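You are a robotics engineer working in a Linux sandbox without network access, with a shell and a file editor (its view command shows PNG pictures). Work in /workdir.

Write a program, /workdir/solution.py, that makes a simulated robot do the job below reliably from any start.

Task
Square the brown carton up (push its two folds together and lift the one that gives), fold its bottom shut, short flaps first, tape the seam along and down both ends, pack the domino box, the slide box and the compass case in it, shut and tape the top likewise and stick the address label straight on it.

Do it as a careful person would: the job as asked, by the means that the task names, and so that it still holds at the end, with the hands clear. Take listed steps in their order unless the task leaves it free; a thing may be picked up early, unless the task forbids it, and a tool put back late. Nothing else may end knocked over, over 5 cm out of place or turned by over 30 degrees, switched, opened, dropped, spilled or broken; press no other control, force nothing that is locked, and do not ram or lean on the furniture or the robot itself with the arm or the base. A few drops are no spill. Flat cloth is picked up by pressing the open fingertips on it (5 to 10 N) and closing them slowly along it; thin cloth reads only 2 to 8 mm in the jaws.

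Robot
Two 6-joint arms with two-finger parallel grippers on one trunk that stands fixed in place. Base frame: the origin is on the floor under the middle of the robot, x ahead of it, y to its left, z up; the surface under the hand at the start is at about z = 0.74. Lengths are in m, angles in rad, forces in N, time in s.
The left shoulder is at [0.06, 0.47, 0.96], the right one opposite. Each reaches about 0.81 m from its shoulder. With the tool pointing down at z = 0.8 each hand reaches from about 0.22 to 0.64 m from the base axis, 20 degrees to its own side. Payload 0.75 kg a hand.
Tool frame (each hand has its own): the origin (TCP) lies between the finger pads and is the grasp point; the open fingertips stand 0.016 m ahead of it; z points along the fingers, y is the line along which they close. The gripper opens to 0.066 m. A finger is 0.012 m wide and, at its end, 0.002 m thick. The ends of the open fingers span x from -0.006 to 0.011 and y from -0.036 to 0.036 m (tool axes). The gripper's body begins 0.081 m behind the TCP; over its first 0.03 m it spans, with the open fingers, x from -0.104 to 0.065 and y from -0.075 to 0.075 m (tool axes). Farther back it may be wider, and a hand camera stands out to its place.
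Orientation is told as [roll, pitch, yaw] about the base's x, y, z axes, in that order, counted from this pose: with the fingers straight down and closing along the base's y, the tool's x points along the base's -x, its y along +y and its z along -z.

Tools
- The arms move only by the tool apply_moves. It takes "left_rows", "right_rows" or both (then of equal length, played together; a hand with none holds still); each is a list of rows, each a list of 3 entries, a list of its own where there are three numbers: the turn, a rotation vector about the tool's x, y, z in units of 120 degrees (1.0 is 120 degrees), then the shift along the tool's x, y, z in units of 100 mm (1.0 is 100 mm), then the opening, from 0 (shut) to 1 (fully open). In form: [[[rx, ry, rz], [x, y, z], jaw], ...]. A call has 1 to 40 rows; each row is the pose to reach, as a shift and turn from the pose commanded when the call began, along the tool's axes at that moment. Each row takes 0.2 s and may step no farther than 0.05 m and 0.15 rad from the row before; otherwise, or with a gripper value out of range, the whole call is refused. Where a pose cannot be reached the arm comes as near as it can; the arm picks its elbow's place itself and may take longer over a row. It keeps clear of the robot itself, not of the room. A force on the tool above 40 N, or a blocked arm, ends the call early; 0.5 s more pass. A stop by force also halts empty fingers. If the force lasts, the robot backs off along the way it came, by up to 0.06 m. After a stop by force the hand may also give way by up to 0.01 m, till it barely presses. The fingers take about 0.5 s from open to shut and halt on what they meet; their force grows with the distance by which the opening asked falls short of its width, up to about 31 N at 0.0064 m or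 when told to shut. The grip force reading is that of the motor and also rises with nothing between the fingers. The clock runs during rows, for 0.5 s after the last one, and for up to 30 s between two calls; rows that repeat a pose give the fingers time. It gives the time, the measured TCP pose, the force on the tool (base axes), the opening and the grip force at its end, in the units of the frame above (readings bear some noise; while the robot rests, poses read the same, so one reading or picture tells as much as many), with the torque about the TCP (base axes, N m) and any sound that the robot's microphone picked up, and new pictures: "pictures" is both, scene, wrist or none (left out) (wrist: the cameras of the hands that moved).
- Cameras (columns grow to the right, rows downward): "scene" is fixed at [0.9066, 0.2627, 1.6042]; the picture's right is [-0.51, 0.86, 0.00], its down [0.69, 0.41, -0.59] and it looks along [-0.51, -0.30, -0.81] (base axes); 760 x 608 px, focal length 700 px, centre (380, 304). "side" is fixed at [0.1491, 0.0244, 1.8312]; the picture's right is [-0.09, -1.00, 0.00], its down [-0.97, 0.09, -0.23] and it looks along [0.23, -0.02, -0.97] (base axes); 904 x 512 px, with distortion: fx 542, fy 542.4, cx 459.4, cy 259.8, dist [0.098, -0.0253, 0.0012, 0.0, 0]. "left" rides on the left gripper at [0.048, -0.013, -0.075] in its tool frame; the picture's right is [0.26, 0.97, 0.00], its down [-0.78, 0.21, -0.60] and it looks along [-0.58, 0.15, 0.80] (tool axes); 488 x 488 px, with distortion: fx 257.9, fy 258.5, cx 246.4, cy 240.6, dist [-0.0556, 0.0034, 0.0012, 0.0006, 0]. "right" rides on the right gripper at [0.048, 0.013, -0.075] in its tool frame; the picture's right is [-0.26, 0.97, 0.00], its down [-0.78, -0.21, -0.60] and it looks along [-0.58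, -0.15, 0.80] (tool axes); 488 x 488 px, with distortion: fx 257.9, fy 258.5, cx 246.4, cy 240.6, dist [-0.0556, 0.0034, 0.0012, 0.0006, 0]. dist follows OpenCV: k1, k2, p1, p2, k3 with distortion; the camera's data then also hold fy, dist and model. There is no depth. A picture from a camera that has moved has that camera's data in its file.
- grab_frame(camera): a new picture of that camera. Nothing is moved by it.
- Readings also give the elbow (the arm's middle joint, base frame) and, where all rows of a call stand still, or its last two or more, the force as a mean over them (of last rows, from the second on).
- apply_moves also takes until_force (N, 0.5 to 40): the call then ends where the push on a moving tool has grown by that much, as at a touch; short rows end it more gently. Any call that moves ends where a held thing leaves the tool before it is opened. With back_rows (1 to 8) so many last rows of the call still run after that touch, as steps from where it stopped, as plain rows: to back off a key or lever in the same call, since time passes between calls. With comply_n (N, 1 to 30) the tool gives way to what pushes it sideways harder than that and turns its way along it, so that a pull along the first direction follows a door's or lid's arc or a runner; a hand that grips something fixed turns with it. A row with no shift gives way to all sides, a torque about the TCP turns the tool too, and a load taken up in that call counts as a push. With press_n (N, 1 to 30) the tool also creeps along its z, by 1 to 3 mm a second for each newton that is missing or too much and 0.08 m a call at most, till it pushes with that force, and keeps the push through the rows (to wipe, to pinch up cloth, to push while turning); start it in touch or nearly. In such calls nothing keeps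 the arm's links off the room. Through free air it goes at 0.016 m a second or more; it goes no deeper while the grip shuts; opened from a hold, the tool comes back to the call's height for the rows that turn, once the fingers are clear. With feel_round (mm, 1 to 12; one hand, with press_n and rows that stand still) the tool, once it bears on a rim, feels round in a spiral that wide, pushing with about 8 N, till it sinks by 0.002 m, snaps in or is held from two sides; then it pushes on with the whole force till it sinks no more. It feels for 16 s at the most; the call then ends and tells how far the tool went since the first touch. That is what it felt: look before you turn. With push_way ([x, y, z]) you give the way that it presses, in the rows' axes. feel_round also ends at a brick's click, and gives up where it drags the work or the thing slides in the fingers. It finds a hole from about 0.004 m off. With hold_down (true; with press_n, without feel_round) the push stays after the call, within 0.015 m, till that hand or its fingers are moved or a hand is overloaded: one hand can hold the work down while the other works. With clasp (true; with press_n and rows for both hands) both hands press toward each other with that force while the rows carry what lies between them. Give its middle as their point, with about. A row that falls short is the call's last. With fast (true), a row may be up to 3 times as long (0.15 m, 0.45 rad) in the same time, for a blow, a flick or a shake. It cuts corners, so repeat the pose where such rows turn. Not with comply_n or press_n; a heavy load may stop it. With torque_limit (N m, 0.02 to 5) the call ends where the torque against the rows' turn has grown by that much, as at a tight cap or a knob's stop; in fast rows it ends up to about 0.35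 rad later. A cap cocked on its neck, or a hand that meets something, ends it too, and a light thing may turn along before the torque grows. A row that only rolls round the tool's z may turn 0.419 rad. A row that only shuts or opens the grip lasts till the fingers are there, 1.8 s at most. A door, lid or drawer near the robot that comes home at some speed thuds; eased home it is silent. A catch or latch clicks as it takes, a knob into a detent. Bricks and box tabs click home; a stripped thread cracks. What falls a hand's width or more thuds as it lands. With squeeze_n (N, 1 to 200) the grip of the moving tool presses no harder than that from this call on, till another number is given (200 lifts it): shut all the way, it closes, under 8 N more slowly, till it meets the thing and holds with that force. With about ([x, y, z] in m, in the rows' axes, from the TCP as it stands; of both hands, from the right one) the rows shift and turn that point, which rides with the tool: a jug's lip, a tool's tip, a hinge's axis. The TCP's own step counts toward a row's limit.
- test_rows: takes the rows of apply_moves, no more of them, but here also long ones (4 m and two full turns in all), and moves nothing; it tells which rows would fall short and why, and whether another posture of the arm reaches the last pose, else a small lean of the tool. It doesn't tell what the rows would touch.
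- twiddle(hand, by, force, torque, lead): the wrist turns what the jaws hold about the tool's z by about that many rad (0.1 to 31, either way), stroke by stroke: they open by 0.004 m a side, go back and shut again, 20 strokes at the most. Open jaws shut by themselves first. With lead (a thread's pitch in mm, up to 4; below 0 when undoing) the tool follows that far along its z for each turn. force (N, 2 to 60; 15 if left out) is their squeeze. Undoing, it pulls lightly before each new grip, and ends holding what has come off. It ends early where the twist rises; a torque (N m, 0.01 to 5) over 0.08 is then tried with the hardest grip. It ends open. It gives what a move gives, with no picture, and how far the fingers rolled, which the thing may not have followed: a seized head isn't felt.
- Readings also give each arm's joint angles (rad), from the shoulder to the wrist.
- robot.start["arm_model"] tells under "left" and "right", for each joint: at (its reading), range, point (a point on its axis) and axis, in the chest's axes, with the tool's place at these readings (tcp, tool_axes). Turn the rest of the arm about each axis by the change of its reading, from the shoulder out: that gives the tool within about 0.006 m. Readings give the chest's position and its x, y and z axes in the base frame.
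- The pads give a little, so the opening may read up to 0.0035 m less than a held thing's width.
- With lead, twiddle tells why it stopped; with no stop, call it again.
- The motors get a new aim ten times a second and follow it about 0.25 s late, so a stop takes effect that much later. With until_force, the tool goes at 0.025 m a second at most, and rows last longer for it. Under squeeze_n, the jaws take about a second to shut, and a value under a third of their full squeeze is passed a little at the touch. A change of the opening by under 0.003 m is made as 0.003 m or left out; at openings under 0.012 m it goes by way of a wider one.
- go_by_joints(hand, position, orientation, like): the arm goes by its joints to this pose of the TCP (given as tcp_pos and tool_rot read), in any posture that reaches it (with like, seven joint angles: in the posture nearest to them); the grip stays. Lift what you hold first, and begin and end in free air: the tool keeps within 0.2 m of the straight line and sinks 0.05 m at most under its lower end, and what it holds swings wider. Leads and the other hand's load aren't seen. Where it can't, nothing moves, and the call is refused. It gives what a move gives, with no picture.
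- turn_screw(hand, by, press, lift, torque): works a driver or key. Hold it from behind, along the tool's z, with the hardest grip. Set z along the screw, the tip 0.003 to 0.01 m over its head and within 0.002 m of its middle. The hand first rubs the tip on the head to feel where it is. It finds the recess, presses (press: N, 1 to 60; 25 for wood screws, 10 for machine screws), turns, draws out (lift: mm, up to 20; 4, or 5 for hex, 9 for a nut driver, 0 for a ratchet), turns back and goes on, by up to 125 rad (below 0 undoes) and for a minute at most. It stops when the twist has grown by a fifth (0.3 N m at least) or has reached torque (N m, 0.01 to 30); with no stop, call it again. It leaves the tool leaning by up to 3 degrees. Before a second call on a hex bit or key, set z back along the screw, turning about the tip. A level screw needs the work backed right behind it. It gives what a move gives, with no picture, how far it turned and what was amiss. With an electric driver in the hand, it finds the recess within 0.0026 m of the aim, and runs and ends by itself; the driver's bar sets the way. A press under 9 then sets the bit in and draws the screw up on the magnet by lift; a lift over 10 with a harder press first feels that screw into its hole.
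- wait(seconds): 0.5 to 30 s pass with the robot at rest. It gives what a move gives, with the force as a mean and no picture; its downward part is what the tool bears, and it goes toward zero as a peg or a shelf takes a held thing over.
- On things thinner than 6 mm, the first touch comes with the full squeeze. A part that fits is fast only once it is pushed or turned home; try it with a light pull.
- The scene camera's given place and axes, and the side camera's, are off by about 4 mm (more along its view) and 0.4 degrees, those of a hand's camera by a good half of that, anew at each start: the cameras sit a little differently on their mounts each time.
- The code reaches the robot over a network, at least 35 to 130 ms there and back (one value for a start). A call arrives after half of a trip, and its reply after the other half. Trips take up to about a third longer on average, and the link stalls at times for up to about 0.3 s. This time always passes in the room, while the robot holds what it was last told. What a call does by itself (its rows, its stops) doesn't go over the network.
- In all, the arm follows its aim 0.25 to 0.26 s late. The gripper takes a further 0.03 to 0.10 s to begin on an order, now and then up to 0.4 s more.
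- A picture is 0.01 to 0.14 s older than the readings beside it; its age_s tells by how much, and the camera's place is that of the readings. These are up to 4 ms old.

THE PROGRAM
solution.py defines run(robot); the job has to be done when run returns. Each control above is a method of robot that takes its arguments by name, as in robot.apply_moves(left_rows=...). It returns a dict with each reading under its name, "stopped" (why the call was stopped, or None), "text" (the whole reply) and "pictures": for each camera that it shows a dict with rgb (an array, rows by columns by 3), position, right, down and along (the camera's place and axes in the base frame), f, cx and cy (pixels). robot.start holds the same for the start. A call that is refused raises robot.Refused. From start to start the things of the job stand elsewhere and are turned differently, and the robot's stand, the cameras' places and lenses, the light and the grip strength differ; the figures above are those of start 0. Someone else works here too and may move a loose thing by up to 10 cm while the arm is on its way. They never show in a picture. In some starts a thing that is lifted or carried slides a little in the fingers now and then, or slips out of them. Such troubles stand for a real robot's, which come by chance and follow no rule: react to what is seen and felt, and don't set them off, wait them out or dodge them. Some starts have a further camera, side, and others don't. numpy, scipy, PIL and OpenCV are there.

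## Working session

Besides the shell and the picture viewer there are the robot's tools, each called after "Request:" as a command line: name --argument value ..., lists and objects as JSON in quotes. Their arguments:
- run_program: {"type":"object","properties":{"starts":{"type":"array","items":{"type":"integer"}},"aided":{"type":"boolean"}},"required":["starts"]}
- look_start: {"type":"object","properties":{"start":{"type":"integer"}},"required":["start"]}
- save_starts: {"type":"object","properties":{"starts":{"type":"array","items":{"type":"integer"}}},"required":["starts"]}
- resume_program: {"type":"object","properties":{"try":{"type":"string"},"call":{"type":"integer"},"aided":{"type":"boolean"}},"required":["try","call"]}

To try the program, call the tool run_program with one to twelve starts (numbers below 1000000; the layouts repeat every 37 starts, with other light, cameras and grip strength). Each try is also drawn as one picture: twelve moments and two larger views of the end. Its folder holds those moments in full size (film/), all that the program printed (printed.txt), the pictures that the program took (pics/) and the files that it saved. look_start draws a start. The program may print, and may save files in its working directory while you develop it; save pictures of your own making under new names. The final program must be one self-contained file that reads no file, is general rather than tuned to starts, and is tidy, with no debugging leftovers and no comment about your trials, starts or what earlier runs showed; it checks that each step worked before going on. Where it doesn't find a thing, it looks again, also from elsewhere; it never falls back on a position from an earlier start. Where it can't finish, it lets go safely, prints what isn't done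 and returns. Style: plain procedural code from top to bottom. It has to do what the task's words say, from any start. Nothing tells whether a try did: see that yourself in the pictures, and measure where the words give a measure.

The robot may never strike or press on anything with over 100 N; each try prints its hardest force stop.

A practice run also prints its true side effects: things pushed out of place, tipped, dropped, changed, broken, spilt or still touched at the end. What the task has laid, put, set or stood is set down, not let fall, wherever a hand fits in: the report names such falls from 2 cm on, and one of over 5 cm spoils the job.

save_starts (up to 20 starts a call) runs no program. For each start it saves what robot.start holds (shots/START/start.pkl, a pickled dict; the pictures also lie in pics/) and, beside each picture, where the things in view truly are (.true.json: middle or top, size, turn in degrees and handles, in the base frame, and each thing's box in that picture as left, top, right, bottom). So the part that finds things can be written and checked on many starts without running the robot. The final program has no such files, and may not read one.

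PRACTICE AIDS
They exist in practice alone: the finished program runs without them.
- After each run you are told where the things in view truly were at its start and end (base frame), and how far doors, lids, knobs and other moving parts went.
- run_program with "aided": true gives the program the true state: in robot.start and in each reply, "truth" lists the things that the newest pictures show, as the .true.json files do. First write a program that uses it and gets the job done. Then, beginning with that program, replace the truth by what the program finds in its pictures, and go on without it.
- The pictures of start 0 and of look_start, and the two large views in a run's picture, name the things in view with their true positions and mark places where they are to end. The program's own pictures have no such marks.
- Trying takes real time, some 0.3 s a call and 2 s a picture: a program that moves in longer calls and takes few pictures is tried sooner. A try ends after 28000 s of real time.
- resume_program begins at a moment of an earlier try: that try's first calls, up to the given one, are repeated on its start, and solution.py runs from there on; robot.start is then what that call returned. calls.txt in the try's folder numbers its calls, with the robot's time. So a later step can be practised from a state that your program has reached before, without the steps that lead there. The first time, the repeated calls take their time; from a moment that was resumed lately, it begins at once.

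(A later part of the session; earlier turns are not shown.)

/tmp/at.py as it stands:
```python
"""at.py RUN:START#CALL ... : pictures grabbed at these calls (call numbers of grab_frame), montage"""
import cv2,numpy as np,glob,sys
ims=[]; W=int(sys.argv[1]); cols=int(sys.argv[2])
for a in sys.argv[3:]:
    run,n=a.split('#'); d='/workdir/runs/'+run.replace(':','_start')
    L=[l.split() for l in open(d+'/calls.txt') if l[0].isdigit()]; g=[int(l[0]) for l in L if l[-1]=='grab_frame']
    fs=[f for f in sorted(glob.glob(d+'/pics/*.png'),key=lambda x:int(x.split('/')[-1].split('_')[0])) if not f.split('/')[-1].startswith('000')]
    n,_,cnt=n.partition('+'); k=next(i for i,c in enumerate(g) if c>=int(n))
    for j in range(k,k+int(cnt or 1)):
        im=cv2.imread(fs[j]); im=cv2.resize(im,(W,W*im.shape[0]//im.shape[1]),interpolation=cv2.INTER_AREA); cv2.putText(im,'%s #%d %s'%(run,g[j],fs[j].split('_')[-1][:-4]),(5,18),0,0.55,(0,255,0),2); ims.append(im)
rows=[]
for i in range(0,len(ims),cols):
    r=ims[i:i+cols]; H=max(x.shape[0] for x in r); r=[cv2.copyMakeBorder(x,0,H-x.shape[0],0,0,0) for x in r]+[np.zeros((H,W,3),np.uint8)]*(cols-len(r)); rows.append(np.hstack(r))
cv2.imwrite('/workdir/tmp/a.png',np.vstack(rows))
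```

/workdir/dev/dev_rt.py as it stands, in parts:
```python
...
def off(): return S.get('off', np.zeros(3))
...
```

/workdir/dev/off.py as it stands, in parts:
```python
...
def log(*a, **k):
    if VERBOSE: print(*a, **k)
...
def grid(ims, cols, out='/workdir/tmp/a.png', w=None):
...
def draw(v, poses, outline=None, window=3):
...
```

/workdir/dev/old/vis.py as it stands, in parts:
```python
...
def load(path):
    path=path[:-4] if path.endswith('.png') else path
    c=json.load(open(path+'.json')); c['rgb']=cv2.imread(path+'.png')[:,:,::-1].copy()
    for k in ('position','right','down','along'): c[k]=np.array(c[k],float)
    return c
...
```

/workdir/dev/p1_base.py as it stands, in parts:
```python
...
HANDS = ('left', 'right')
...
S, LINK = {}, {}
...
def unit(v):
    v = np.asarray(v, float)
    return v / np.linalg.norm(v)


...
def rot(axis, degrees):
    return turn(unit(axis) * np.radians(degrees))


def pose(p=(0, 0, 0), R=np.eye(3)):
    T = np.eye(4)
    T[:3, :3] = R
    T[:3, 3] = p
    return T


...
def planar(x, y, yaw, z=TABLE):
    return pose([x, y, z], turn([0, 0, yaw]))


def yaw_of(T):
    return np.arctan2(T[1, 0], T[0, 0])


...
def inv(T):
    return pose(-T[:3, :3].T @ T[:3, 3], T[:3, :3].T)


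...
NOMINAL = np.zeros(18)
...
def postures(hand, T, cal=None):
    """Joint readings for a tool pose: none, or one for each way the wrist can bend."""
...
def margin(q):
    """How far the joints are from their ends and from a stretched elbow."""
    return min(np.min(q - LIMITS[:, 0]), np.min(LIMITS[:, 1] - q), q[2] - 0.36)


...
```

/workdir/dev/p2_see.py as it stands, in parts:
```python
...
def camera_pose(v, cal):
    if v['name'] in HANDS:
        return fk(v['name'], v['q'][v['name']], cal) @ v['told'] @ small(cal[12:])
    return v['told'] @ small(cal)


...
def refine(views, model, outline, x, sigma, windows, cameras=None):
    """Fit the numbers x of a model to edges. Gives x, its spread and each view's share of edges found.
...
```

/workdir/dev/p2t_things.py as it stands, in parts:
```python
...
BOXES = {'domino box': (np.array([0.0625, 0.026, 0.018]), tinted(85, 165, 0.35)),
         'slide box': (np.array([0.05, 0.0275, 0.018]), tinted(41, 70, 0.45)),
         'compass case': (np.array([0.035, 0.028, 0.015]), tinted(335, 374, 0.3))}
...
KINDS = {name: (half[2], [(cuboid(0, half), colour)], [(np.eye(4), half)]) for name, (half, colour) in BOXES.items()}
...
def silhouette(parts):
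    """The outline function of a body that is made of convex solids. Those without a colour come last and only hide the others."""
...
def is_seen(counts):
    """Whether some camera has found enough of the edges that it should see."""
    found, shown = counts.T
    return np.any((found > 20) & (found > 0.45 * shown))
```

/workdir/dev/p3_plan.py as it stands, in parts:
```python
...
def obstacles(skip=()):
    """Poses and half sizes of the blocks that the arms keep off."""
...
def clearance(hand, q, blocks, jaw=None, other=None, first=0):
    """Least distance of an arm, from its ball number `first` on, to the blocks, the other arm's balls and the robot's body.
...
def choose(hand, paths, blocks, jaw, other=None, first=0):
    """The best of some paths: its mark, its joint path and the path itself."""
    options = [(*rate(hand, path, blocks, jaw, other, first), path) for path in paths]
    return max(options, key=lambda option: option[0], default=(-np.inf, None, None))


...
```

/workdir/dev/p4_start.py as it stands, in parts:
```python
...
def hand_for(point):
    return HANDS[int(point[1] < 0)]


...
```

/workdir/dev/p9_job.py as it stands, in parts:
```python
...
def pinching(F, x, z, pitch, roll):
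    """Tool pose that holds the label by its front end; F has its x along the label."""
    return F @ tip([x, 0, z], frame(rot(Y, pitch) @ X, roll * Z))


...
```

View /workdir/tmp/a.png

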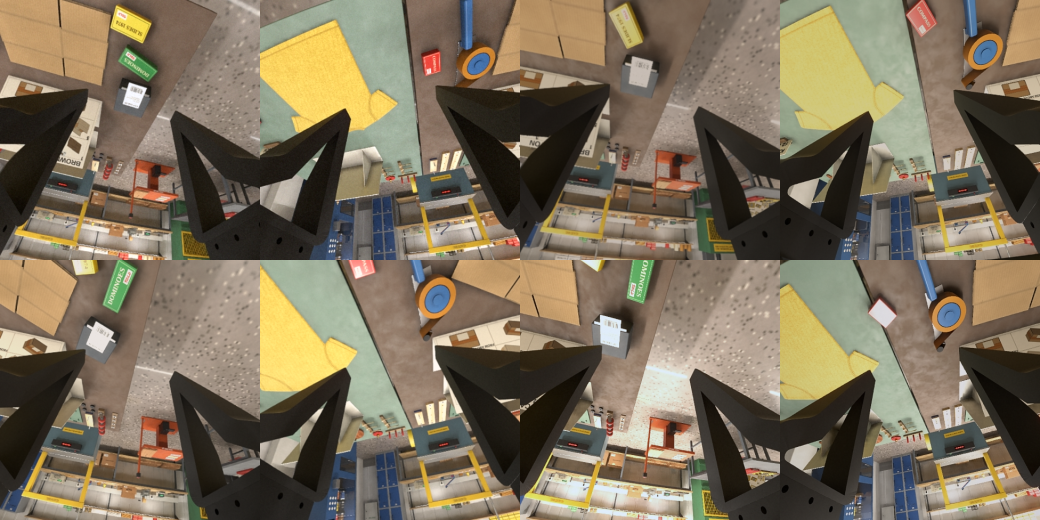

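```bash
cd /workdir/runs; python3 - <<'E'
import glob,re,collections,numpy as np
R=collections.defaultdict(list)
for f in sorted(glob.glob('08[5-9]_*/log.txt')):
    for l in open(f):
        m=re.match(r'\s+THING (.{12}).*spread \[.*\] (\d+)/(\d+)$',l)
        if m: R[m[1]].append((int(m[2])/max(1,int(m[3])),f[:11],int(m[3])))
for n,r in R.items():
    r.sort(); print(n,len(r),np.percentile([x[0] for x in r],[5,25,50]).round(2),[(round(a,2),b,c) for a,b,c in r[:5]])
E
grep -B12 "^TROUBLE 0" 089_start53/log.txt | cut -c1-160 | tail -9; cat > /tmp/l53.py <<'E'
exec(open('/workdir/dev/off.py').read())
for r in ('089_start53','089_start21','089_start9'):
  S.clear(); S.update(pickle.load(open('/workdir/runs/%s/mark_13.pkl'%r,'rb'))); T=S['place']['label']; print(T[:3,3],yaw_of(T))
  F, blocks = T @ pose(R=rot(Z, 90)), obstacles(['label'])
  for start, aside in ((-0.08, 0), (-0.068, 22), (-0.068, -22)):
    stages = ((start, 0, 0), (-0.034, 0, 0), (-0.05, 0.003, 0), (-0.08, 0.01, aside / 2), (-0.12, 0.03, aside), (-0.12, 0.08, aside))
    paths = [[pinching(F @ pose(R=rot(Z, a)), x, z, 25, roll) for x, z, a in stages] for roll in (1, -1)]
    m,q,p=choose('left', paths, blocks, 0.3)
    print(aside,round(m,2),' '.join('%.0f/%.2f'%(1000*clearance('left',x,blocks,0.3),min(margin(x),abs(x[4])-0.1)) for x in q or ()), [round(1000*clearance('left',x,obstacles(['label','carton']),0.3)) for x in q or ()])
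E
python3 /tmp/l53.py
```

```text
slide box    40 [0.34 0.56 0.66] [(0.16, '085_start34', 91), (0.28, '088_start20', 95), (0.34, '089_start23', 99), (0.35, '088_start10', 94), (0.38, '088_start53', 156)]
tape gun     95 [0.56 0.74 0.77] [(0.5, '089_start24', 268), (0.52, '089_start53', 287), (0.52, '089_start21', 273), (0.55, '089_start53', 283), (0.56, '089_start23', 286)]
compass case 37 [0.37 0.44 0.49] [(0.27, '088_start30', 63), (0.34, '085_start14', 145), (0.37, '088_start38', 156), (0.39, '089_start9/', 87), (0.41, '089_start53', 94)]
domino box   59 [0.18 0.28 0.32] [(0.13, '089_start21', 99), (0.14, '085_start34', 93), (0.15, '088_start6/', 102), (0.19, '089_start18', 90), (0.22, '089_start23', 106)]
label        22 [0.29 0.45 0.71] [(0.23, '089_start24', 100), (0.29, '088_start33', 98), (0.34, '085_start34', 102), (0.42, '088_start38', 106), (0.43, '085_start4/', 99)]
  GUN [-68 -17 -11] [39.1 -7.1 -0.6] at [-20  55  82] true [-16  59  83] lean 43 F [ 5  3 -3] w23.0 59/108 111/133 6/89 
  THING tape gun     [ 0.407 -0.4  ] -8 err [0.8 1.9] 0.7 spread [0.1 0.2] 50/66 135/177 150/269
  FIT [ 0.366 -0.014  0.79 ] yaw -23 89,89,90,90,88,91,91,91,89 0.45 97/218 72/148 83/181 54/120 err [1 0 0] dev [0 1 1]
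  FIT [ 0.366 -0.014  0.79 ] yaw -23 89,89,90,90,88,91,91,91,89 0.45 97/218 72/148 83/181 54/120 err [1 0 0] dev [0 1 1]
STEP 12 taping its top done t=1098 real 254 
== MARK 13 677
  THING label        [0.475 0.258] 90 err [-0.2 -0.8] 179.6 spread [0.6 0.4] 28/28 43/46
  THING tape gun     [ 0.407 -0.399] -9 err [1.  3.3] 0.1 spread [0.3 0.3] 118/142 163/178
TROUBLE 0 the left hand has no room to take the label @ stick_label:2340 take_label:2309 approach:1129 #680
[0.5184 0.2859 0.815 ] 1.569962397626891
0 -inf  []
22 -inf  []
-22 -inf  []
[0.49   0.2706 0.815 ] -1.3431873718146807
0 0.43 26/0.67 45/0.65 43/0.67 33/0.71 43/0.79 58/0.81 [32, 45, 48, 40, 43, 58]
22 0.01 38/0.67 45/0.66 48/0.68 48/0.64 1/0.58 30/0.70 [38, 45, 48, 48, 53, 85]
-22 0.43 32/0.67 45/0.65 43/0.67 37/0.68 38/0.43 54/0.42 [39, 45, 48, 37, 38, 54]
[0.5218 0.3096 0.815 ] -1.539986106545253
0 0.42 45/0.66 45/0.65 48/0.68 55/0.66 54/0.55 83/0.55 [45, 45, 48, 55, 54, 83]
22 0.42 45/0.69 45/0.65 48/0.68 55/0.73 49/0.73 86/0.88 [45, 45, 48, 55, 64, 87]
-22 0.25 45/0.68 45/0.71 48/0.73 55/0.54 62/0.36 85/0.36 [45, 45, 48, 55, 62, 85]
```

```bash
cd /workdir/dev; cat >> off.py <<'E'
def pic_view(f):
    """a hand camera's view from a saved picture; S must hold that run's state"""
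    name = f[:-4].split('_')[-1]; p = json.load(open(f[:-4] + '.json')); p['rgb'] = cv2.imread(f)[:, :, ::-1]
    u, _, vt = np.linalg.svd(np.column_stack([p['right'], p['down'], p['along']])); told = pose(p['position'], u @ vt)
    q = max(postures(name, told @ inv(S['mount'][name]), NOMINAL), key=lambda q: q[4])
    v = dict(name=name, rgb=p['rgb'].astype(np.float32) * S['gain'].get(name, 1), told=S['mount'][name], f=np.array([p['f'], p['fy']]), c=np.array([p['cx'], p['cy']]), dist=np.array(p['dist'], float),
             q={h: q if h == name else np.array([0.15, -0.35, 1.65, 0, 1.6, 0.15]) for h in HANDS}, width={h: 0.066 for h in HANDS})
    v['T'] = camera_pose(v, S['cal'][name]); return v
E
cat > /tmp/cv.py <<'E'
exec(open('/workdir/dev/off.py').read())
VERBOSE=False; data=[]
for d in sorted(glob.glob('/workdir/runs/08[589]_*')):
    if not os.path.exists(d+'/mark_9.pkl'): continue
    S.clear(); S.update(pickle.load(open(d+'/mark_9.pkl','rb')))
    for name in BOXES:
        T=S['place'][name]; hand=hand_for(T[:3,3])
        for f in sorted(glob.glob(d+'/pics/*_%s.png'%hand)):
            p=json.load(open(f[:-4]+'.json'))
            if int(f.split('/')[-1].split('_')[0])>100 and np.linalg.norm(np.array(p['position'])-T[:3,3])<0.19 and unit(T[:3,3]-p['position'])@p['along']>0.6:
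                v=pic_view(f); data.append((d[-11:],name,T,v,dict(S))); break
pickle.dump(data,open('/tmp/close.pkl','wb')); print(len(data))
E
python3 /tmp/cv.py; cat > /tmp/cv2_.py <<'E'
exec(open('/workdir/dev/off.py').read())
if len(sys.argv)>1: exec(open(sys.argv[1]).read())
import collections
R=collections.defaultdict(list); ims=[]; L=[]
for run,name,T,v,s in pickle.load(open('/tmp/close.pkl','rb')):
    S.clear(); S.update(s)
    x,sp,c=refine([v], lambda x: planar(*x)[None], silhouette(KINDS[name][1]), [*T[:2, 3], yaw_of(T), T[2, 3]], [0.01]*2+[0.15,0],[10,5,4,3])
    R[name].append(c[0,0]/max(1,c[0,1])); L.append((R[name][-1],name,draw(v,planar(*x)[None],silhouette(KINDS[name][1]))[:300,40:440],c[0,1]))
for n,r in R.items(): print(n,len(r),np.percentile(r,[5,25,50,75]).round(2))
for n in BOXES: ims+=[x[2] for x in sorted([x for x in L if x[1]==n and x[3]>40],key=lambda x:x[0])[1:8:3]]
grid(ims,3)
E
python3 /tmp/cv2_.py
```

```text
76
domino box 27 [0.04 0.28 0.55 0.64]
slide box 26 [0.14 0.54 0.64 0.69]
compass case 23 [0.26 0.4  0.51 0.61]
```

View /workdir/tmp/a.png

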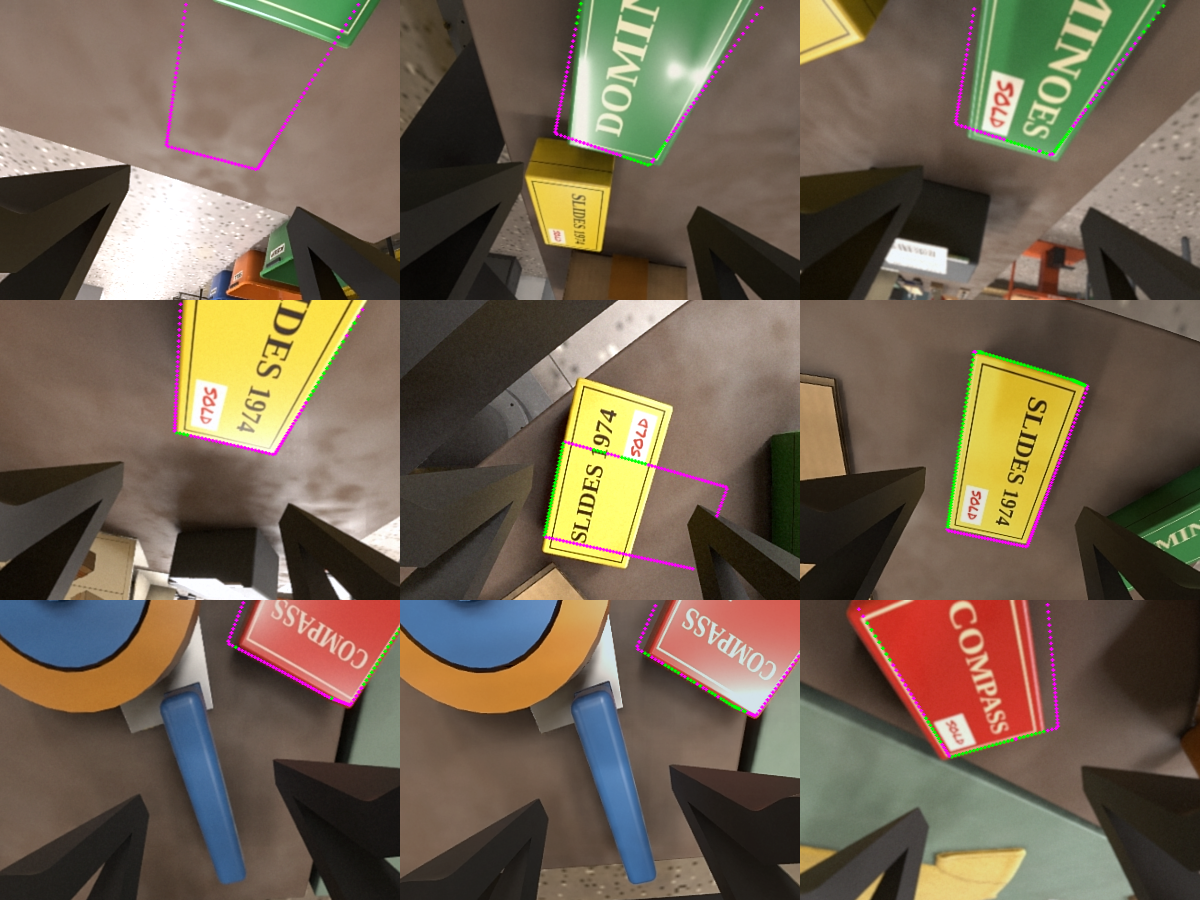

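```bash
cd /workdir/dev; cat > /tmp/cv3.py <<'E'
exec(open('/workdir/dev/off.py').read())
import collections
def coarse(v, point, mm):
    k=min(1, np.linalg.norm(point-v['T'][:3,3])/v['f'][0]/mm)
    return {**{a:b for a,b in v.items() if a!='soft'}, 'rgb':cv2.resize(v['rgb'],None,fx=k,fy=k,interpolation=cv2.INTER_AREA),'f':v['f']*k,'c':(v['c']+0.5)*k-0.5}
D=pickle.load(open('/tmp/close.pkl','rb')); rng=np.random.default_rng(0)
for mm in (0.0001,0.0008,0.0011,0.0014,0.0018):
  R=collections.defaultdict(list); rng=np.random.default_rng(0)
  for run,name,T,v,s in D:
    S.clear(); S.update(s); w=coarse(v,T[:3,3],mm); X_=[]
    for k in range(2):
        d=rng.normal(size=3)*[0.002,0.002,0.03]
        x,sp,c=refine([w], lambda x: planar(*x)[None], silhouette(KINDS[name][1]), np.r_[*T[:2, 3], yaw_of(T), T[2, 3]]+np.r_[d,0], [0.01]*2+[0.15,0],[10,5,4,3]); X_.append(x)
    if c[0,1]>10: R[name].append((c[0,0]/c[0,1],is_seen(c) and sp[:2].max()<0.002,1000*np.linalg.norm(x[:2]-T[:2,3]),np.degrees(abs(x[2]-yaw_of(T))),c[0,0]))
  print(mm,*['| %s %s seen %d/%d e%s a%s n%d'%(n[:3],np.percentile(np.array(r)[:,0],[25,50]).round(2),sum(x[1] for x in r),len(r),np.percentile(np.array(r)[:,2],[50,75]).round(1),np.percentile(np.array(r)[:,3],[50,75]).round(1),np.median(np.array(r)[:,4])) for n,r in R.items()])
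E
python3 /tmp/cv3.py
```

```text
0.0001 | dom [0.25 0.48] seen 14/27 e[2.9 3.9] a[0.5 1. ] n43 | sli [0.35 0.64] seen 16/26 e[2.4 4.3] a[0.4 1.1] n54 | com [0.49 0.51] seen 18/23 e[3.2 4. ] a[0.9 1.6] n50
0.0008 | dom [0.27 0.56] seen 18/27 e[2.9 3.6] a[0.6 2.2] n41 | sli [0.54 0.71] seen 20/26 e[2.1 4.3] a[0.3 0.8] n54 | com [0.52 0.56] seen 20/23 e[3.2 4.3] a[0.9 1.5] n47
0.0011 | dom [0.32 0.56] seen 17/27 e[2.8 3.8] a[0.7 1.9] n31 | sli [0.64 0.78] seen 20/26 e[1.9 4.3] a[0.4 0.8] n40 | com [0.55 0.67] seen 20/23 e[3.  4.4] a[1.1 1.6] n38
0.0014 | dom [0.37 0.61] seen 18/27 e[2.9 3.6] a[0.7 1. ] n27 | sli [0.65 0.84] seen 17/26 e[2.  4.2] a[0.5 0.8] n36 | com [0.55 0.71] seen 20/23 e[2.2 4.1] a[1.  2.1] n35
0.0018 | dom [0.4  0.69] seen 16/27 e[3. 4.] a[0.4 0.7] n24 | sli [0.63 0.79] seen 17/26 e[2.2 5. ] a[0.4 1. ] n28 | com [0.58 0.73] seen 16/23 e[2.6 4. ] a[0.9 1.8] n26
```

```bash
cd /workdir/runs; grep -n "site\|folds\|square_up\|slide_flat\|FIT\|THING slide\|STEP [23]\|TROUBLE" 089_start15/log.txt | head -48 | cut -c1-150; python3 /tmp/at.py 420 3 089:15#205+4 089:15#212+2
```

```text
11:  THING slide box    [0.444 0.319] 139 err [ 0.3 -0.5] -0.8 spread [0.5 0.4] 35/58 52/54 48/67 0/0
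17:site [0.44 0.04] -82.0
18:STEP 2 making room done t=94 real 0 
20:  enter left slide_flat 0.46 0
21:  enter right slide_flat 0.45 7
22:  FIT [0.408 0.049 0.745] yaw -73 2,0,0,0,0,0,0,0,0 0.80 101/116 99/115 53/58 38/53 err [-2 -2 -1] dev [1 1 1]
23:  FIT [0.441 0.039 0.745] yaw -82 2,0,0,0,0,0,0,0,0 0.75 99/113 106/120 58/66 16/53 err [-2 -2 -1] dev [1 1 1]
24:  enter left square_up 0.17 0
25:  enter right square_up 0.1 0
26:  FIT [0.441 0.04  0.746] yaw -82 2,0,0,0,0,0,0,0,0 0.80 151/167 120/137 18/27 1/12 err [-3 -2 -1] dev [1 1 1]
27:  folds 2 3 [-188.2    7.3] [185.  11.] slack 0.8 [0.0022 0.0021]
28:  folds 2 3 [-187.8    7.6] [185.   10.4] slack 0.4 [0.0022 0.0006]
29:  folds 2 3 [-187.9    7.6] [185.    9.9] slack 0.4 [ 0.0022 -0.0009]
30:  folds 2 3 [-187.8    7.6] [185.    8.8] slack 0.4 [ 0.0022 -0.0024]
31:  folds 2 17 [-181.4    9.9] [181.7   9.1] slack -9.4 [ 0.0022 -0.0024]
32:  folds 12.0 17 [-181.4   10. ] [179.6  27.5] slack -9.2 [ 0.0022 -0.0024]
33:  folds 2 8 [-182.4    9.1] [181.1   8.4] slack -9.0 [ 0.0022 -0.0024]
34:  FIT [0.44  0.043 0.746] yaw -83 1,1,0,0,0,-0,-0,-1,0 0.83 161/178 110/139 105/113 89/113 err [-2 -3  0] dev [1 1 2]
35:  enter left square_up 0.11 0
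36:  enter right square_up 0.18 0
37:  FIT [0.44  0.044 0.746] yaw -83 1,1,0,0,0,-0,-0,-1,0 0.77 169/191 131/161 17/26 0/12 err [-3 -2  0] dev [1 1 2]
38:  folds 2 3 [-189.5    7.1] [183.8  11. ] slack 0.9 [0.0025 0.0018]
39:  folds 2 3 [-188.9    7.4] [184.   10.1] slack 0.4 [0.0025 0.0003]
40:  folds 2 3 [-188.7    7.6] [184.4   9.3] slack 0.6 [ 0.0025 -0.0012]
41:  folds 2 3 [-188.5    8. ] [184.2   7.9] slack 0.3 [ 0.0025 -0.0027]
42:  folds 2 17 [-180.4   10.5] [180.2   8. ] slack -11.9 [ 0.0025 -0.0027]
43:  folds 12.0 17 [-180.6   10.5] [178.3  27.2] slack -11.3 [ 0.0025 -0.0027]
44:  folds 2 8 [-182.6    9.1] [180.3   8.4] slack -9.6 [ 0.0025 -0.0027]
45:  FIT [0.437 0.048 0.746] yaw -82 1,0,1,-0,-0,1,0,-1,0 0.84 146/164 112/129 96/106 90/112 err [-3 -2  0] dev [1 1 2]
46:  enter left slide_flat 0.47 2
47:  enter right slide_flat 0.46 7
48:  FIT [0.438 0.048 0.746] yaw -83 1,0,1,-0,-0,1,0,-1,0 0.75 109/121 113/132 53/59 15/54 err [-2 -2  0] dev [1 1 2]
49:  FIT [0.44  0.042 0.746] yaw -82 1,0,1,-0,-0,1,0,-1,0 0.79 114/128 117/133 53/57 24/52 err [-2 -3  0] dev [1 1 2]
50:  enter left square_up 0.12 0
51:  enter right square_up 0.14 0
52:  FIT [0.44  0.042 0.746] yaw -82 1,0,1,-0,-0,1,0,-1,0 0.80 160/179 131/148 16/26 1/12 err [-3 -2  0] dev [1 0 1]
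53:  folds 2 3 [-188.8    6.1] [184.3   9.5] slack 0.8 [0.0021 0.0003]
54:  folds 2 3 [-188.9    6.4] [184.3   9.3] slack 0.7 [ 0.0021 -0.0012]
55:  folds 2 3 [-188.8    6.7] [184.7   7.8] slack 1.1 [ 0.0021 -0.0027]
56:  folds 2 17 [-187.1    7.6] [184.9   8.1] slack -0.5 [ 0.0021 -0.0027]
57:  folds 12.0 17 [-187.5    7.6] [182.8  27.4] slack 0.3 [ 0.0021 -0.0027]
58:  folds 28.0 15 [-166.    18.7] [150.7  68.4] slack -41.3 [ 0.0021 -0.0027]
59:  folds 2 8 [-162.9   12.8] [156.8  12.1] slack -52.8 [ 0.0021 -0.0027]
60:  FIT [0.432 0.096 0.746] yaw -85 1,0,0,0,1,-0,-0,-1,1 0.80 152/182 126/161 95/111 96/112 err [-2 -3  0] dev [1 1 2]
61:  enter left slide_flat 0.47 0
62:  enter right slide_flat 0.46 7
63:  FIT [0.433 0.096 0.746] yaw -85 1,0,0,0,1,-0,-0,-1,1 0.76 108/129 126/151 50/56 25/53 err [-2 -2  0] dev [1 1 2]
64:  FIT [0.44  0.038 0.746] yaw -82 1,0,0,0,1,-0,-0,-1,1 0.75 105/133 113/146 58/65 36/52 err [-2 -2  0] dev [1 1 2]
```

View /workdir/tmp/a.png

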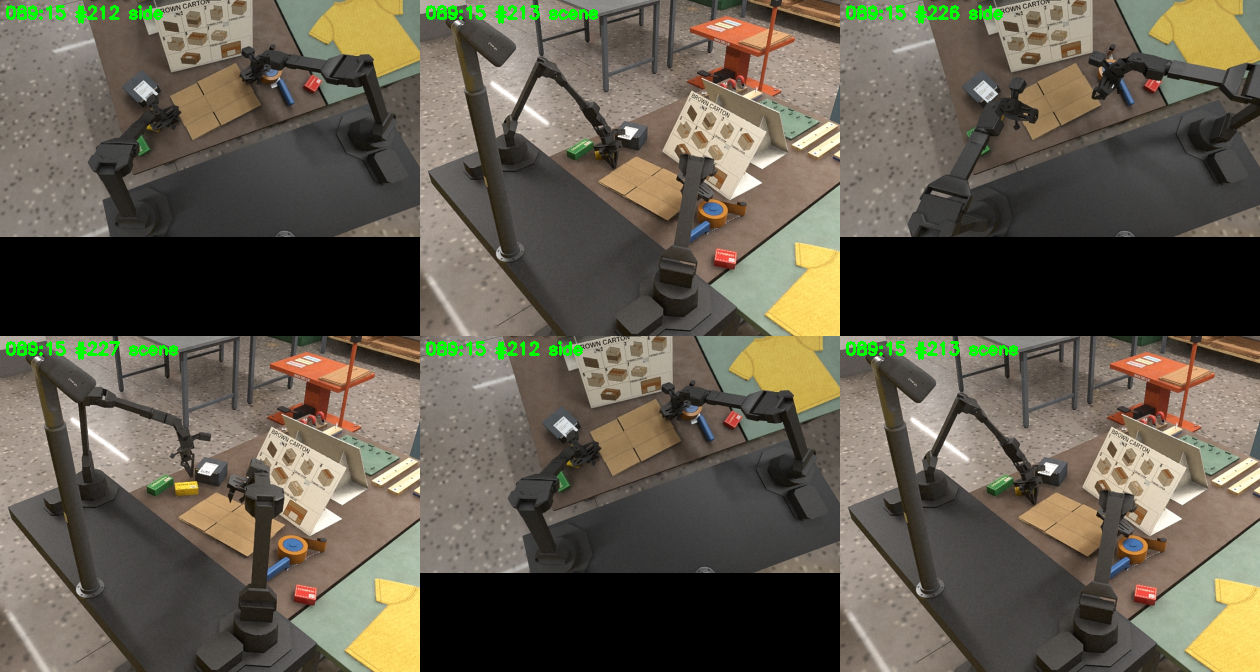

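```bash
cd /workdir/dev; wc -l p*.py; cat p2t_things.py
```

```text
   338 p1_base.py
   380 p2_see.py
   140 p2t_things.py
   163 p3_plan.py
   150 p4_start.py
   135 p5_carton.py
   273 p6_room.py
   345 p7_fold.py
   319 p8_tape.py
   272 p9_job.py
  2515 total


# -------------------------------------------------------- the other things

def tinted(low, high, least, light=0.12):
    """Test for a range of hues (degrees) with some saturation and brightness."""
    def colour(rgb):
        h, s, v = hsv(rgb)
        return ((h - low) % 360 < high - low) & (s > least) & (v > light)
    return colour


def is_white(rgb):
    _, s, v = hsv(rgb)
    return (s < 0.17) & (v > 0.6)


def is_slate(rgb):
    return (rgb[..., 2] > 0.93 * rgb[..., 0]) & (rgb[..., 2] > 0.9 * rgb[..., 1]) & (hsv(rgb)[2] < 0.55)


def cuboid(middle, half, rounding=0.0):
    """Corners of a block whose edges may be rounded."""
    ways = np.array([unit(np.array(w) + 1e-9) for w in np.ndindex(3, 3, 3) if max(w) == 2]) if rounding else np.zeros((1, 3))
    signs = np.array(list(np.ndindex(2, 2, 2))) * 2 - 1
    return (middle + signs[:, None] * (np.subtract(half, rounding) + rounding * ways)).reshape(-1, 3)


def drum(x, y, radius, low, high):
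    return np.array([[x + radius * np.cos(a), y + radius * np.sin(a), z] for a in np.radians(np.arange(0, 360, 10)) for z in (low, high)])


BOXES = {'domino box': (np.array([0.0625, 0.026, 0.018]), tinted(85, 165, 0.35)),
         'slide box': (np.array([0.05, 0.0275, 0.018]), tinted(41, 70, 0.45)),
         'compass case': (np.array([0.035, 0.028, 0.015]), tinted(335, 374, 0.3))}
is_blue, is_tape = tinted(195, 240, 0.3), tinted(18, 44, 0.58)
LABEL = np.array([0.031, 0.0475, 0.0001])

# Each thing: the height of its origin over the table, its coloured solids, and the blocks to keep off.
# The gun's x runs from its handle to its roller, the label's y into its feeder.
KINDS = {name: (half[2], [(cuboid(0, half), colour)], [(np.eye(4), half)]) for name, (half, colour) in BOXES.items()}
KINDS['tape gun'] = (0.029, [(drum(0.036, 0.0085, 0.054, -0.024, 0.024), is_tape), (drum(0.036, 0.0085, 0.036, 0, 0.025), is_blue),
                             (cuboid([-0.093, -0.017, 0], [0.06, 0.011, 0.016], 0.006), is_blue)],
                     [(pose([0.036, 0.0085, 0], rot(Z, a)), np.array([0.054, 0.0224, 0.029])) for a in (0, 45, 90, 135)]
                     + [(pose([-0.085, -0.017, -0.006]), np.array([0.07, 0.012, 0.023])),
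                        (pose([0.115, -0.035, 0]), np.array([0.04, 0.028, 0.029]))])
KINDS['label'] = (0.075, [(cuboid(0, LABEL), is_white), (cuboid([0, 0.037, -0.0375], [0.06, 0.055, 0.0365]), is_slate)],
                  [(pose([0, 0.035, -0.0375]), np.array([0.06, 0.059, 0.0375])), (np.eye(4), LABEL)])


def enters(eye, points, hull):
    """Whether the rays to the points go through a convex solid on their way."""
    start, slope = hull.equations[:, :3] @ eye + hull.equations[:, 3], (points - eye) @ hull.equations[:, :3].T
    share = -start / np.where(np.abs(slope) < 1e-12, 1e-12, slope)
    return np.where(slope < 0, share, 0).max(1) < np.where(slope >= 0, share, 0.985).min(1).clip(max=0.985)


def silhouette(parts):
    """The outline function of a body that is made of convex solids. Those without a colour come last and only hide the others."""
    hulls, tests = [ConvexHull(corners) for corners, _ in parts], [test for _, test in parts if test]

    def outline(poses, v, window):
        eye, found = apply(inv(poses[0]), v['T'][:3, 3]), []
        for k, hull in enumerate(hulls[:len(tests)]):
            facing = hull.equations[:, :3] @ eye + hull.equations[:, 3] > 0
            for face, side in zip(*np.nonzero(facing[:, None] & ~facing[hull.neighbors])):
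                a, b = hull.points[np.delete(hull.simplices[face], side)]
                count = int(np.linalg.norm(b - a) / max(0.002, 3 * np.linalg.norm(a - eye) / v['f'][0]) + 0.6)
                out = unit(np.cross(b - a, a - eye))
                out *= np.sign(out @ (a - hull.points.mean(0)))
                found += [np.r_[k, a + (i + 0.5) / count * (b - a), out, unit(b - a)] for i in range(count)]
        kind, local, outward, along = np.split(np.reshape(found, (-1, 10)), [1, 4, 7], 1)
        points = apply(poses[0], local)
        keep = inside(v, project(v, points), 2) & ((points - v['T'][:3, 3]) @ v['T'][:3, 2] > 0.01) & ~behind_arms(v, points)
        for k, hull in enumerate(hulls):
            keep &= (kind[:, 0] == k) | ~enters(eye, local, hull)
        if 'carton' in S['things']:
            keep &= hits(v['T'][:3, 3], points, *S['things']['carton']).min(1) > 1

        def colour(rgb):
            return np.choose(kind[keep].astype(int), [test(rgb) for test in tests])

        return np.zeros(keep.sum(), int), local[keep], outward[keep], along[keep], colour

    return outline


def note_thing(name, T):
    S['place'][name] = T
    S['things'][name] = ([T @ P for P, _ in KINDS[name][2]], [half for _, half in KINDS[name][2]])


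def colour_marks(v, colour):
    """Per pixel: 1 for the colour, where that isn't the robot's or the carton's."""
    marks = np.maximum(colour_votes(v, colour), 0)
    for corners in block_corners(*S['things'].get('carton', ((), ()))):
        if np.min((corners - v['T'][:3, 3]) @ v['T'][:3, 2]) > 0.05:
            cv2.fillConvexPoly(marks, cv2.convexHull(np.clip(project(v, corners), -3000, 3000).astype(np.int32)), 0)
    return marks


def fit_thing(name, views, centre, reach):
    """Look for a thing where it was, and where its colours are within reach of a place on the table; gives its pose, or None."""
    height, parts, _ = KINDS[name]
    layers = [(v, colour_marks(v, colour), [corners + height * Z for corners, own in parts if own is colour])
              for v in views for colour in dict.fromkeys(colour for _, colour in parts)]
    yaws, tried = np.radians(np.arange(0, 180 if name in BOXES else 360, 12)), []
    best = fit_edges(name, views, S['place'][name]) if name in S['place'] else (-np.inf, None)
    while not tried or (best[1] is None and len(tried) < 3):
        x, y, yaw, _ = search(layers, centre, reach, yaws, 0.006, tried)
        tried.append(np.array([x, y]))
        x, y, yaw, _ = search(layers, tried[-1], 0.015, yaw + np.radians(np.arange(-12, 13, 3)), 0.003)
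        best = max(best, fit_edges(name, views, planar(x, y, yaw, TABLE + height)), key=lambda fit: fit[0])
    return best[1]


def fit_edges(name, views, T, rise=0.0):
    """Fit a thing to its edges, at a height that may be off by about `rise`. Gives a mark and its pose, or None for that."""
    parts = KINDS[name][1]
    place, spread, counts = refine(views, lambda x: planar(*x)[None], silhouette(parts[:1] if name == 'label' else parts),
                                   [*T[:2, 3], yaw_of(T), T[2, 3]], [0.003 if rise else 0.01] * 2 + [0.15, rise], [10, 5, 4, 3])
    report_thing(name, views, place, spread, counts)  # DEV
    if spread[:2].max() < 0.002 and is_seen(counts) and stands_out(name, views, planar(*place)):
        return counts.sum(0) @ [1, -0.3], planar(*place)
    return -np.inf, None


def stands_out(name, views, T):
    """Whether a thing's colour ends at its outline; if not, this is but a corner of something larger."""
    beyond = []
    for v in views:
        _, local, outward, _, colour = silhouette(KINDS[name][1][-1:] if name == 'tape gun' else KINDS[name][1][:1])(T[None], v, 3)
        beyond += list(colour(sample(v['rgb'], project(v, apply(T, local + 0.008 * outward)))[:, None]))
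    return np.sum(beyond) <= 0.27 * len(beyond)


def is_seen(counts):
    """Whether some camera has found enough of the edges that it should see."""
    found, shown = counts.T
    return np.any((found > 20) & (found > 0.45 * shown))
```

```bash
cd /workdir/dev; cat p4_start.py; cat /tmp/cv3.py | head -60
```

```text
# ----------------------------------------------------------- getting ready

def begin(robot):
    LINK.update(robot=robot, last=robot.start, sounds='')
    S.clear()
    S.update({key: {} for key in ('cmd', 'aim', 'way', 'force', 'jaw', 'gain', 'mount', 'things', 'place', 'rest',
                                  'held', 'load', 'point', 'weight')}, done=[], guesses=[])
    S['cal'] = {name: np.zeros(18 if name in HANDS else 6) for name in robot.start['pictures']}
    [S['cal'].pop(name, 0) for name in LINK.get('without', ())]  # DEV
    for hand in HANDS:
        S['mount'][hand] = view(hand, robot.start['pictures'][hand])['told']
        S['jaw'][hand] = 1.0
        resync(hand)
    S['things']['board'] = ([pose([0.74, 0, 0.84], rot(Y, 30))], [np.array([0.07, 0.4, 0.2])])
    S['things']['unknown'] = ([pose([0.5, 0, TABLE])], [np.array([0.3, 0.7, 0.08])])


def survey_postures(hand, target, count):
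    """Postures that show the target to the hand's camera and differ as much as can be."""
    rng, blocks, other, found = np.random.default_rng(1), obstacles(), other_arm(hand), []
    for _ in range(20000):
        eye = target + rng.uniform([-0.2, -0.22, 0.17], [0.12, 0.22, 0.36])
        T = camera_on(hand, eye, target + rng.uniform(-0.05, 0.05, 3) * [1, 1, 0], rng.normal(size=3))
        found += [q for q in postures(hand, T) if margin(q) > 0.2 and q[4] > 0.35 and abs(q[3]) < 1.7
                  and clearance(hand, q, blocks, 1, other) > 0.025]
        if len(found) >= 150:
            break
    check(len(found) > count, 'the %s camera can not be brought to the carton' % hand)
    spaced = np.array(found) / np.std(found, 0)
    chosen = [0]
    while len(chosen) < count:
        chosen.append(cdist(spaced, spaced[chosen]).min(1).argmax())
    return sorted((found[k] for k in chosen), key=lambda q: q[5] + q[3])


def sight_flat_carton():
    """The fixed cameras' pictures of the flat carton, its place, and points on its face."""
    fixed = look(*fixed_cameras())
    *place, match = find_flat_carton(fixed)
    if match < 0.3:
        watch(np.array([0.42, 0, TABLE]), distance=0.42)
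        *place, match = find_flat_carton(fixed + look(*HANDS))
        park()
    log('flat', np.array(place), match)  # DEV
    check(match > 0.15, 'the flat carton is not to be seen')
    face = apply(planar(*place), lattice((-0.14, 0.14), (-0.08, 0.08), 0.008))
    for v in fixed:
        balance([v], face, CARD_COLOUR)
    return fixed, np.array(place), face


def learn_arms():
    """Find the flat carton and calibrate both arms and all cameras on it."""
    park()
    fixed, place, _ = sight_flat_carton()
    groups, places, todo = [fixed], [place], list(HANDS)
    while todo:
        own = []
        for q in survey_postures(todo[0], np.r_[places[-1][:2], TABLE], 11):
            travel(todo[0], q)
            own += look(todo[0])
        park(todo[0])
        fixed, place, face = sight_flat_carton()
        if np.all(np.abs(place - places[-1]) < [0.009, 0.009, 0.04]):
            balance(own, face, CARD_COLOUR)
            groups[-1] += own
            todo.pop(0)
        else:
            check(len(groups) < 4, 'the carton does not stay in place')
            groups.append(fixed)
            places.append(place)
    places, spread, counts = calibrate(groups, places, [40, 30, 20, 10, 5, 3, 3])
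    log(places, ' '.join('%d/%d' % tuple(c) for c in counts), *[np.r_[np.degrees(S['cal'][h][:6]), S['cal'][h][6:9] * 1000].round(1) for h in HANDS], sep='\n')  # DEV
    check(counts[:, 0].sum() > 0.5 * counts[:, 1].sum(), 'the cameras do not agree about the carton')
    note_carton(lying(*places[-1], FLAT[0]), FLAT)
    note_offset(places[-1])  # DEV


def find_things():
    views = look(*fixed_cameras(), *HANDS)
    for name in KINDS:
        side = -1 if name in ('tape gun', 'compass case') else 1
        find_thing(name, views, [(np.array([0.42, s * 0.3]), 0.28) for s in (side, -side)])
    del S['things']['unknown']
    S['home'] = S['berth'] = S['place']['tape gun']
    feet = np.vstack([block_corners(*blocks).reshape(-1, 3)[:, :2] for name, blocks in S['things'].items() if name != 'board'])
    S['table'] = feet.min(0), feet.max(0)
    keep('things', pack_views(views))  # DEV


def find_thing(name, views, regions):
    """Look for a thing in these regions (middle, reach); failing that, again from elsewhere."""
    for attempt in range(3):
        for middle, reach in regions:
            T = fit_thing(name, views, middle, reach)
            if T is not None:
                if name in BOXES and name in S['place'] and T[:3, 0] @ S['place'][name][:3, 0] < 0:
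                    T = T @ pose(R=rot(Z, 180))
                note_thing(name, T)
                return T
        check(attempt < 2, 'the %s is not to be seen' % name)
        middle = regions[0][0]
        hand = hand_for(middle)
        park(hand) if attempt else watch(np.r_[middle, TABLE], [hand], 0.3)
        views, regions = look(*fixed_cameras(), hand), [(middle, reach + 0.08) for middle, reach in regions]


def hand_for(point):
    return HANDS[int(point[1] < 0)]


def glance():
    """Note things that have been moved."""
    views = look(*fixed_cameras())
    for name, T in list(S['place'].items()):
        seen = fit_thing(name, views, T[:2, 3], 0.13)
        if seen is not None and gap(seen, T)[0] > 0.012:
            note_thing(name, seen)
            note_moved(name, T)


def note_moved(name, before):
    """Where someone else has put the gun is where it belongs from then on."""
    if name == 'tape gun' and gap(before, S['place'][name])[0] > 0.02:
        S['home'] = S['berth'] = S['place'][name]


def approach(hand, name, plan, jaw):
    """Go to the start of a planned path to a thing and look at it; plan anew where it has been moved."""
    for _ in range(4):
        before = S['place'][name]
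        mark, q, path = plan(before)
        check(mark > -0.02, 'the %s hand has no room to take the %s' % (hand, name))
        travel(hand, q[0], jaw, 0.012)
        views = look(*fixed_cameras(), hand)
        keep('thing', dict(pack_views(views), name=name))  # DEV
        now = find_thing(name, views, [(before[:2, 3], 0.13)])
        note_moved(name, before)
        distance, angle = gap(before, now)
        if distance < 0.012 and angle < 0.12:
            _, close = fit_edges(name, views[-1:], now, 0.005 * (name == 'label'))
            note_thing(name, now if close is None else close)
            if np.abs(S['aim'][hand] - q[0]).max() > 0.01:
                travel(hand, q[0], jaw, 0.012)
            path = [S['place'][name] @ inv(before) @ T for T in path]
            if follow(hand, path) is not None:
                return path
    raise Failed('the %s does not stay in place' % name)
exec(open('/workdir/dev/off.py').read())
import collections
def coarse(v, point, mm):
    k=min(1, np.linalg.norm(point-v['T'][:3,3])/v['f'][0]/mm)
    return {**{a:b for a,b in v.items() if a!='soft'}, 'rgb':cv2.resize(v['rgb'],None,fx=k,fy=k,interpolation=cv2.INTER_AREA),'f':v['f']*k,'c':(v['c']+0.5)*k-0.5}
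D=pickle.load(open('/tmp/close.pkl','rb')); rng=np.random.default_rng(0)
for mm in (0.0001,0.0008,0.0011,0.0014,0.0018):
  R=collections.defaultdict(list); rng=np.random.default_rng(0)
  for run,name,T,v,s in D:
    S.clear(); S.update(s); w=coarse(v,T[:3,3],mm); X_=[]
    for k in range(2):
        d=rng.normal(size=3)*[0.002,0.002,0.03]
        x,sp,c=refine([w], lambda x: planar(*x)[None], silhouette(KINDS[name][1]), np.r_[*T[:2, 3], yaw_of(T), T[2, 3]]+np.r_[d,0], [0.01]*2+[0.15,0],[10,5,4,3]); X_.append(x)
    if c[0,1]>10: R[name].append((c[0,0]/c[0,1],is_seen(c) and sp[:2].max()<0.002,1000*np.linalg.norm(x[:2]-T[:2,3]),np.degrees(abs(x[2]-yaw_of(T))),c[0,0]))
  print(mm,*['| %s %s seen %d/%d e%s a%s n%d'%(n[:3],np.percentile(np.array(r)[:,0],[25,50]).round(2),sum(x[1] for x in r),len(r),np.percentile(np.array(r)[:,2],[50,75]).round(1),np.percentile(np.array(r)[:,3],[50,75]).round(1),np.median(np.array(r)[:,4])) for n,r in R.items()])
```

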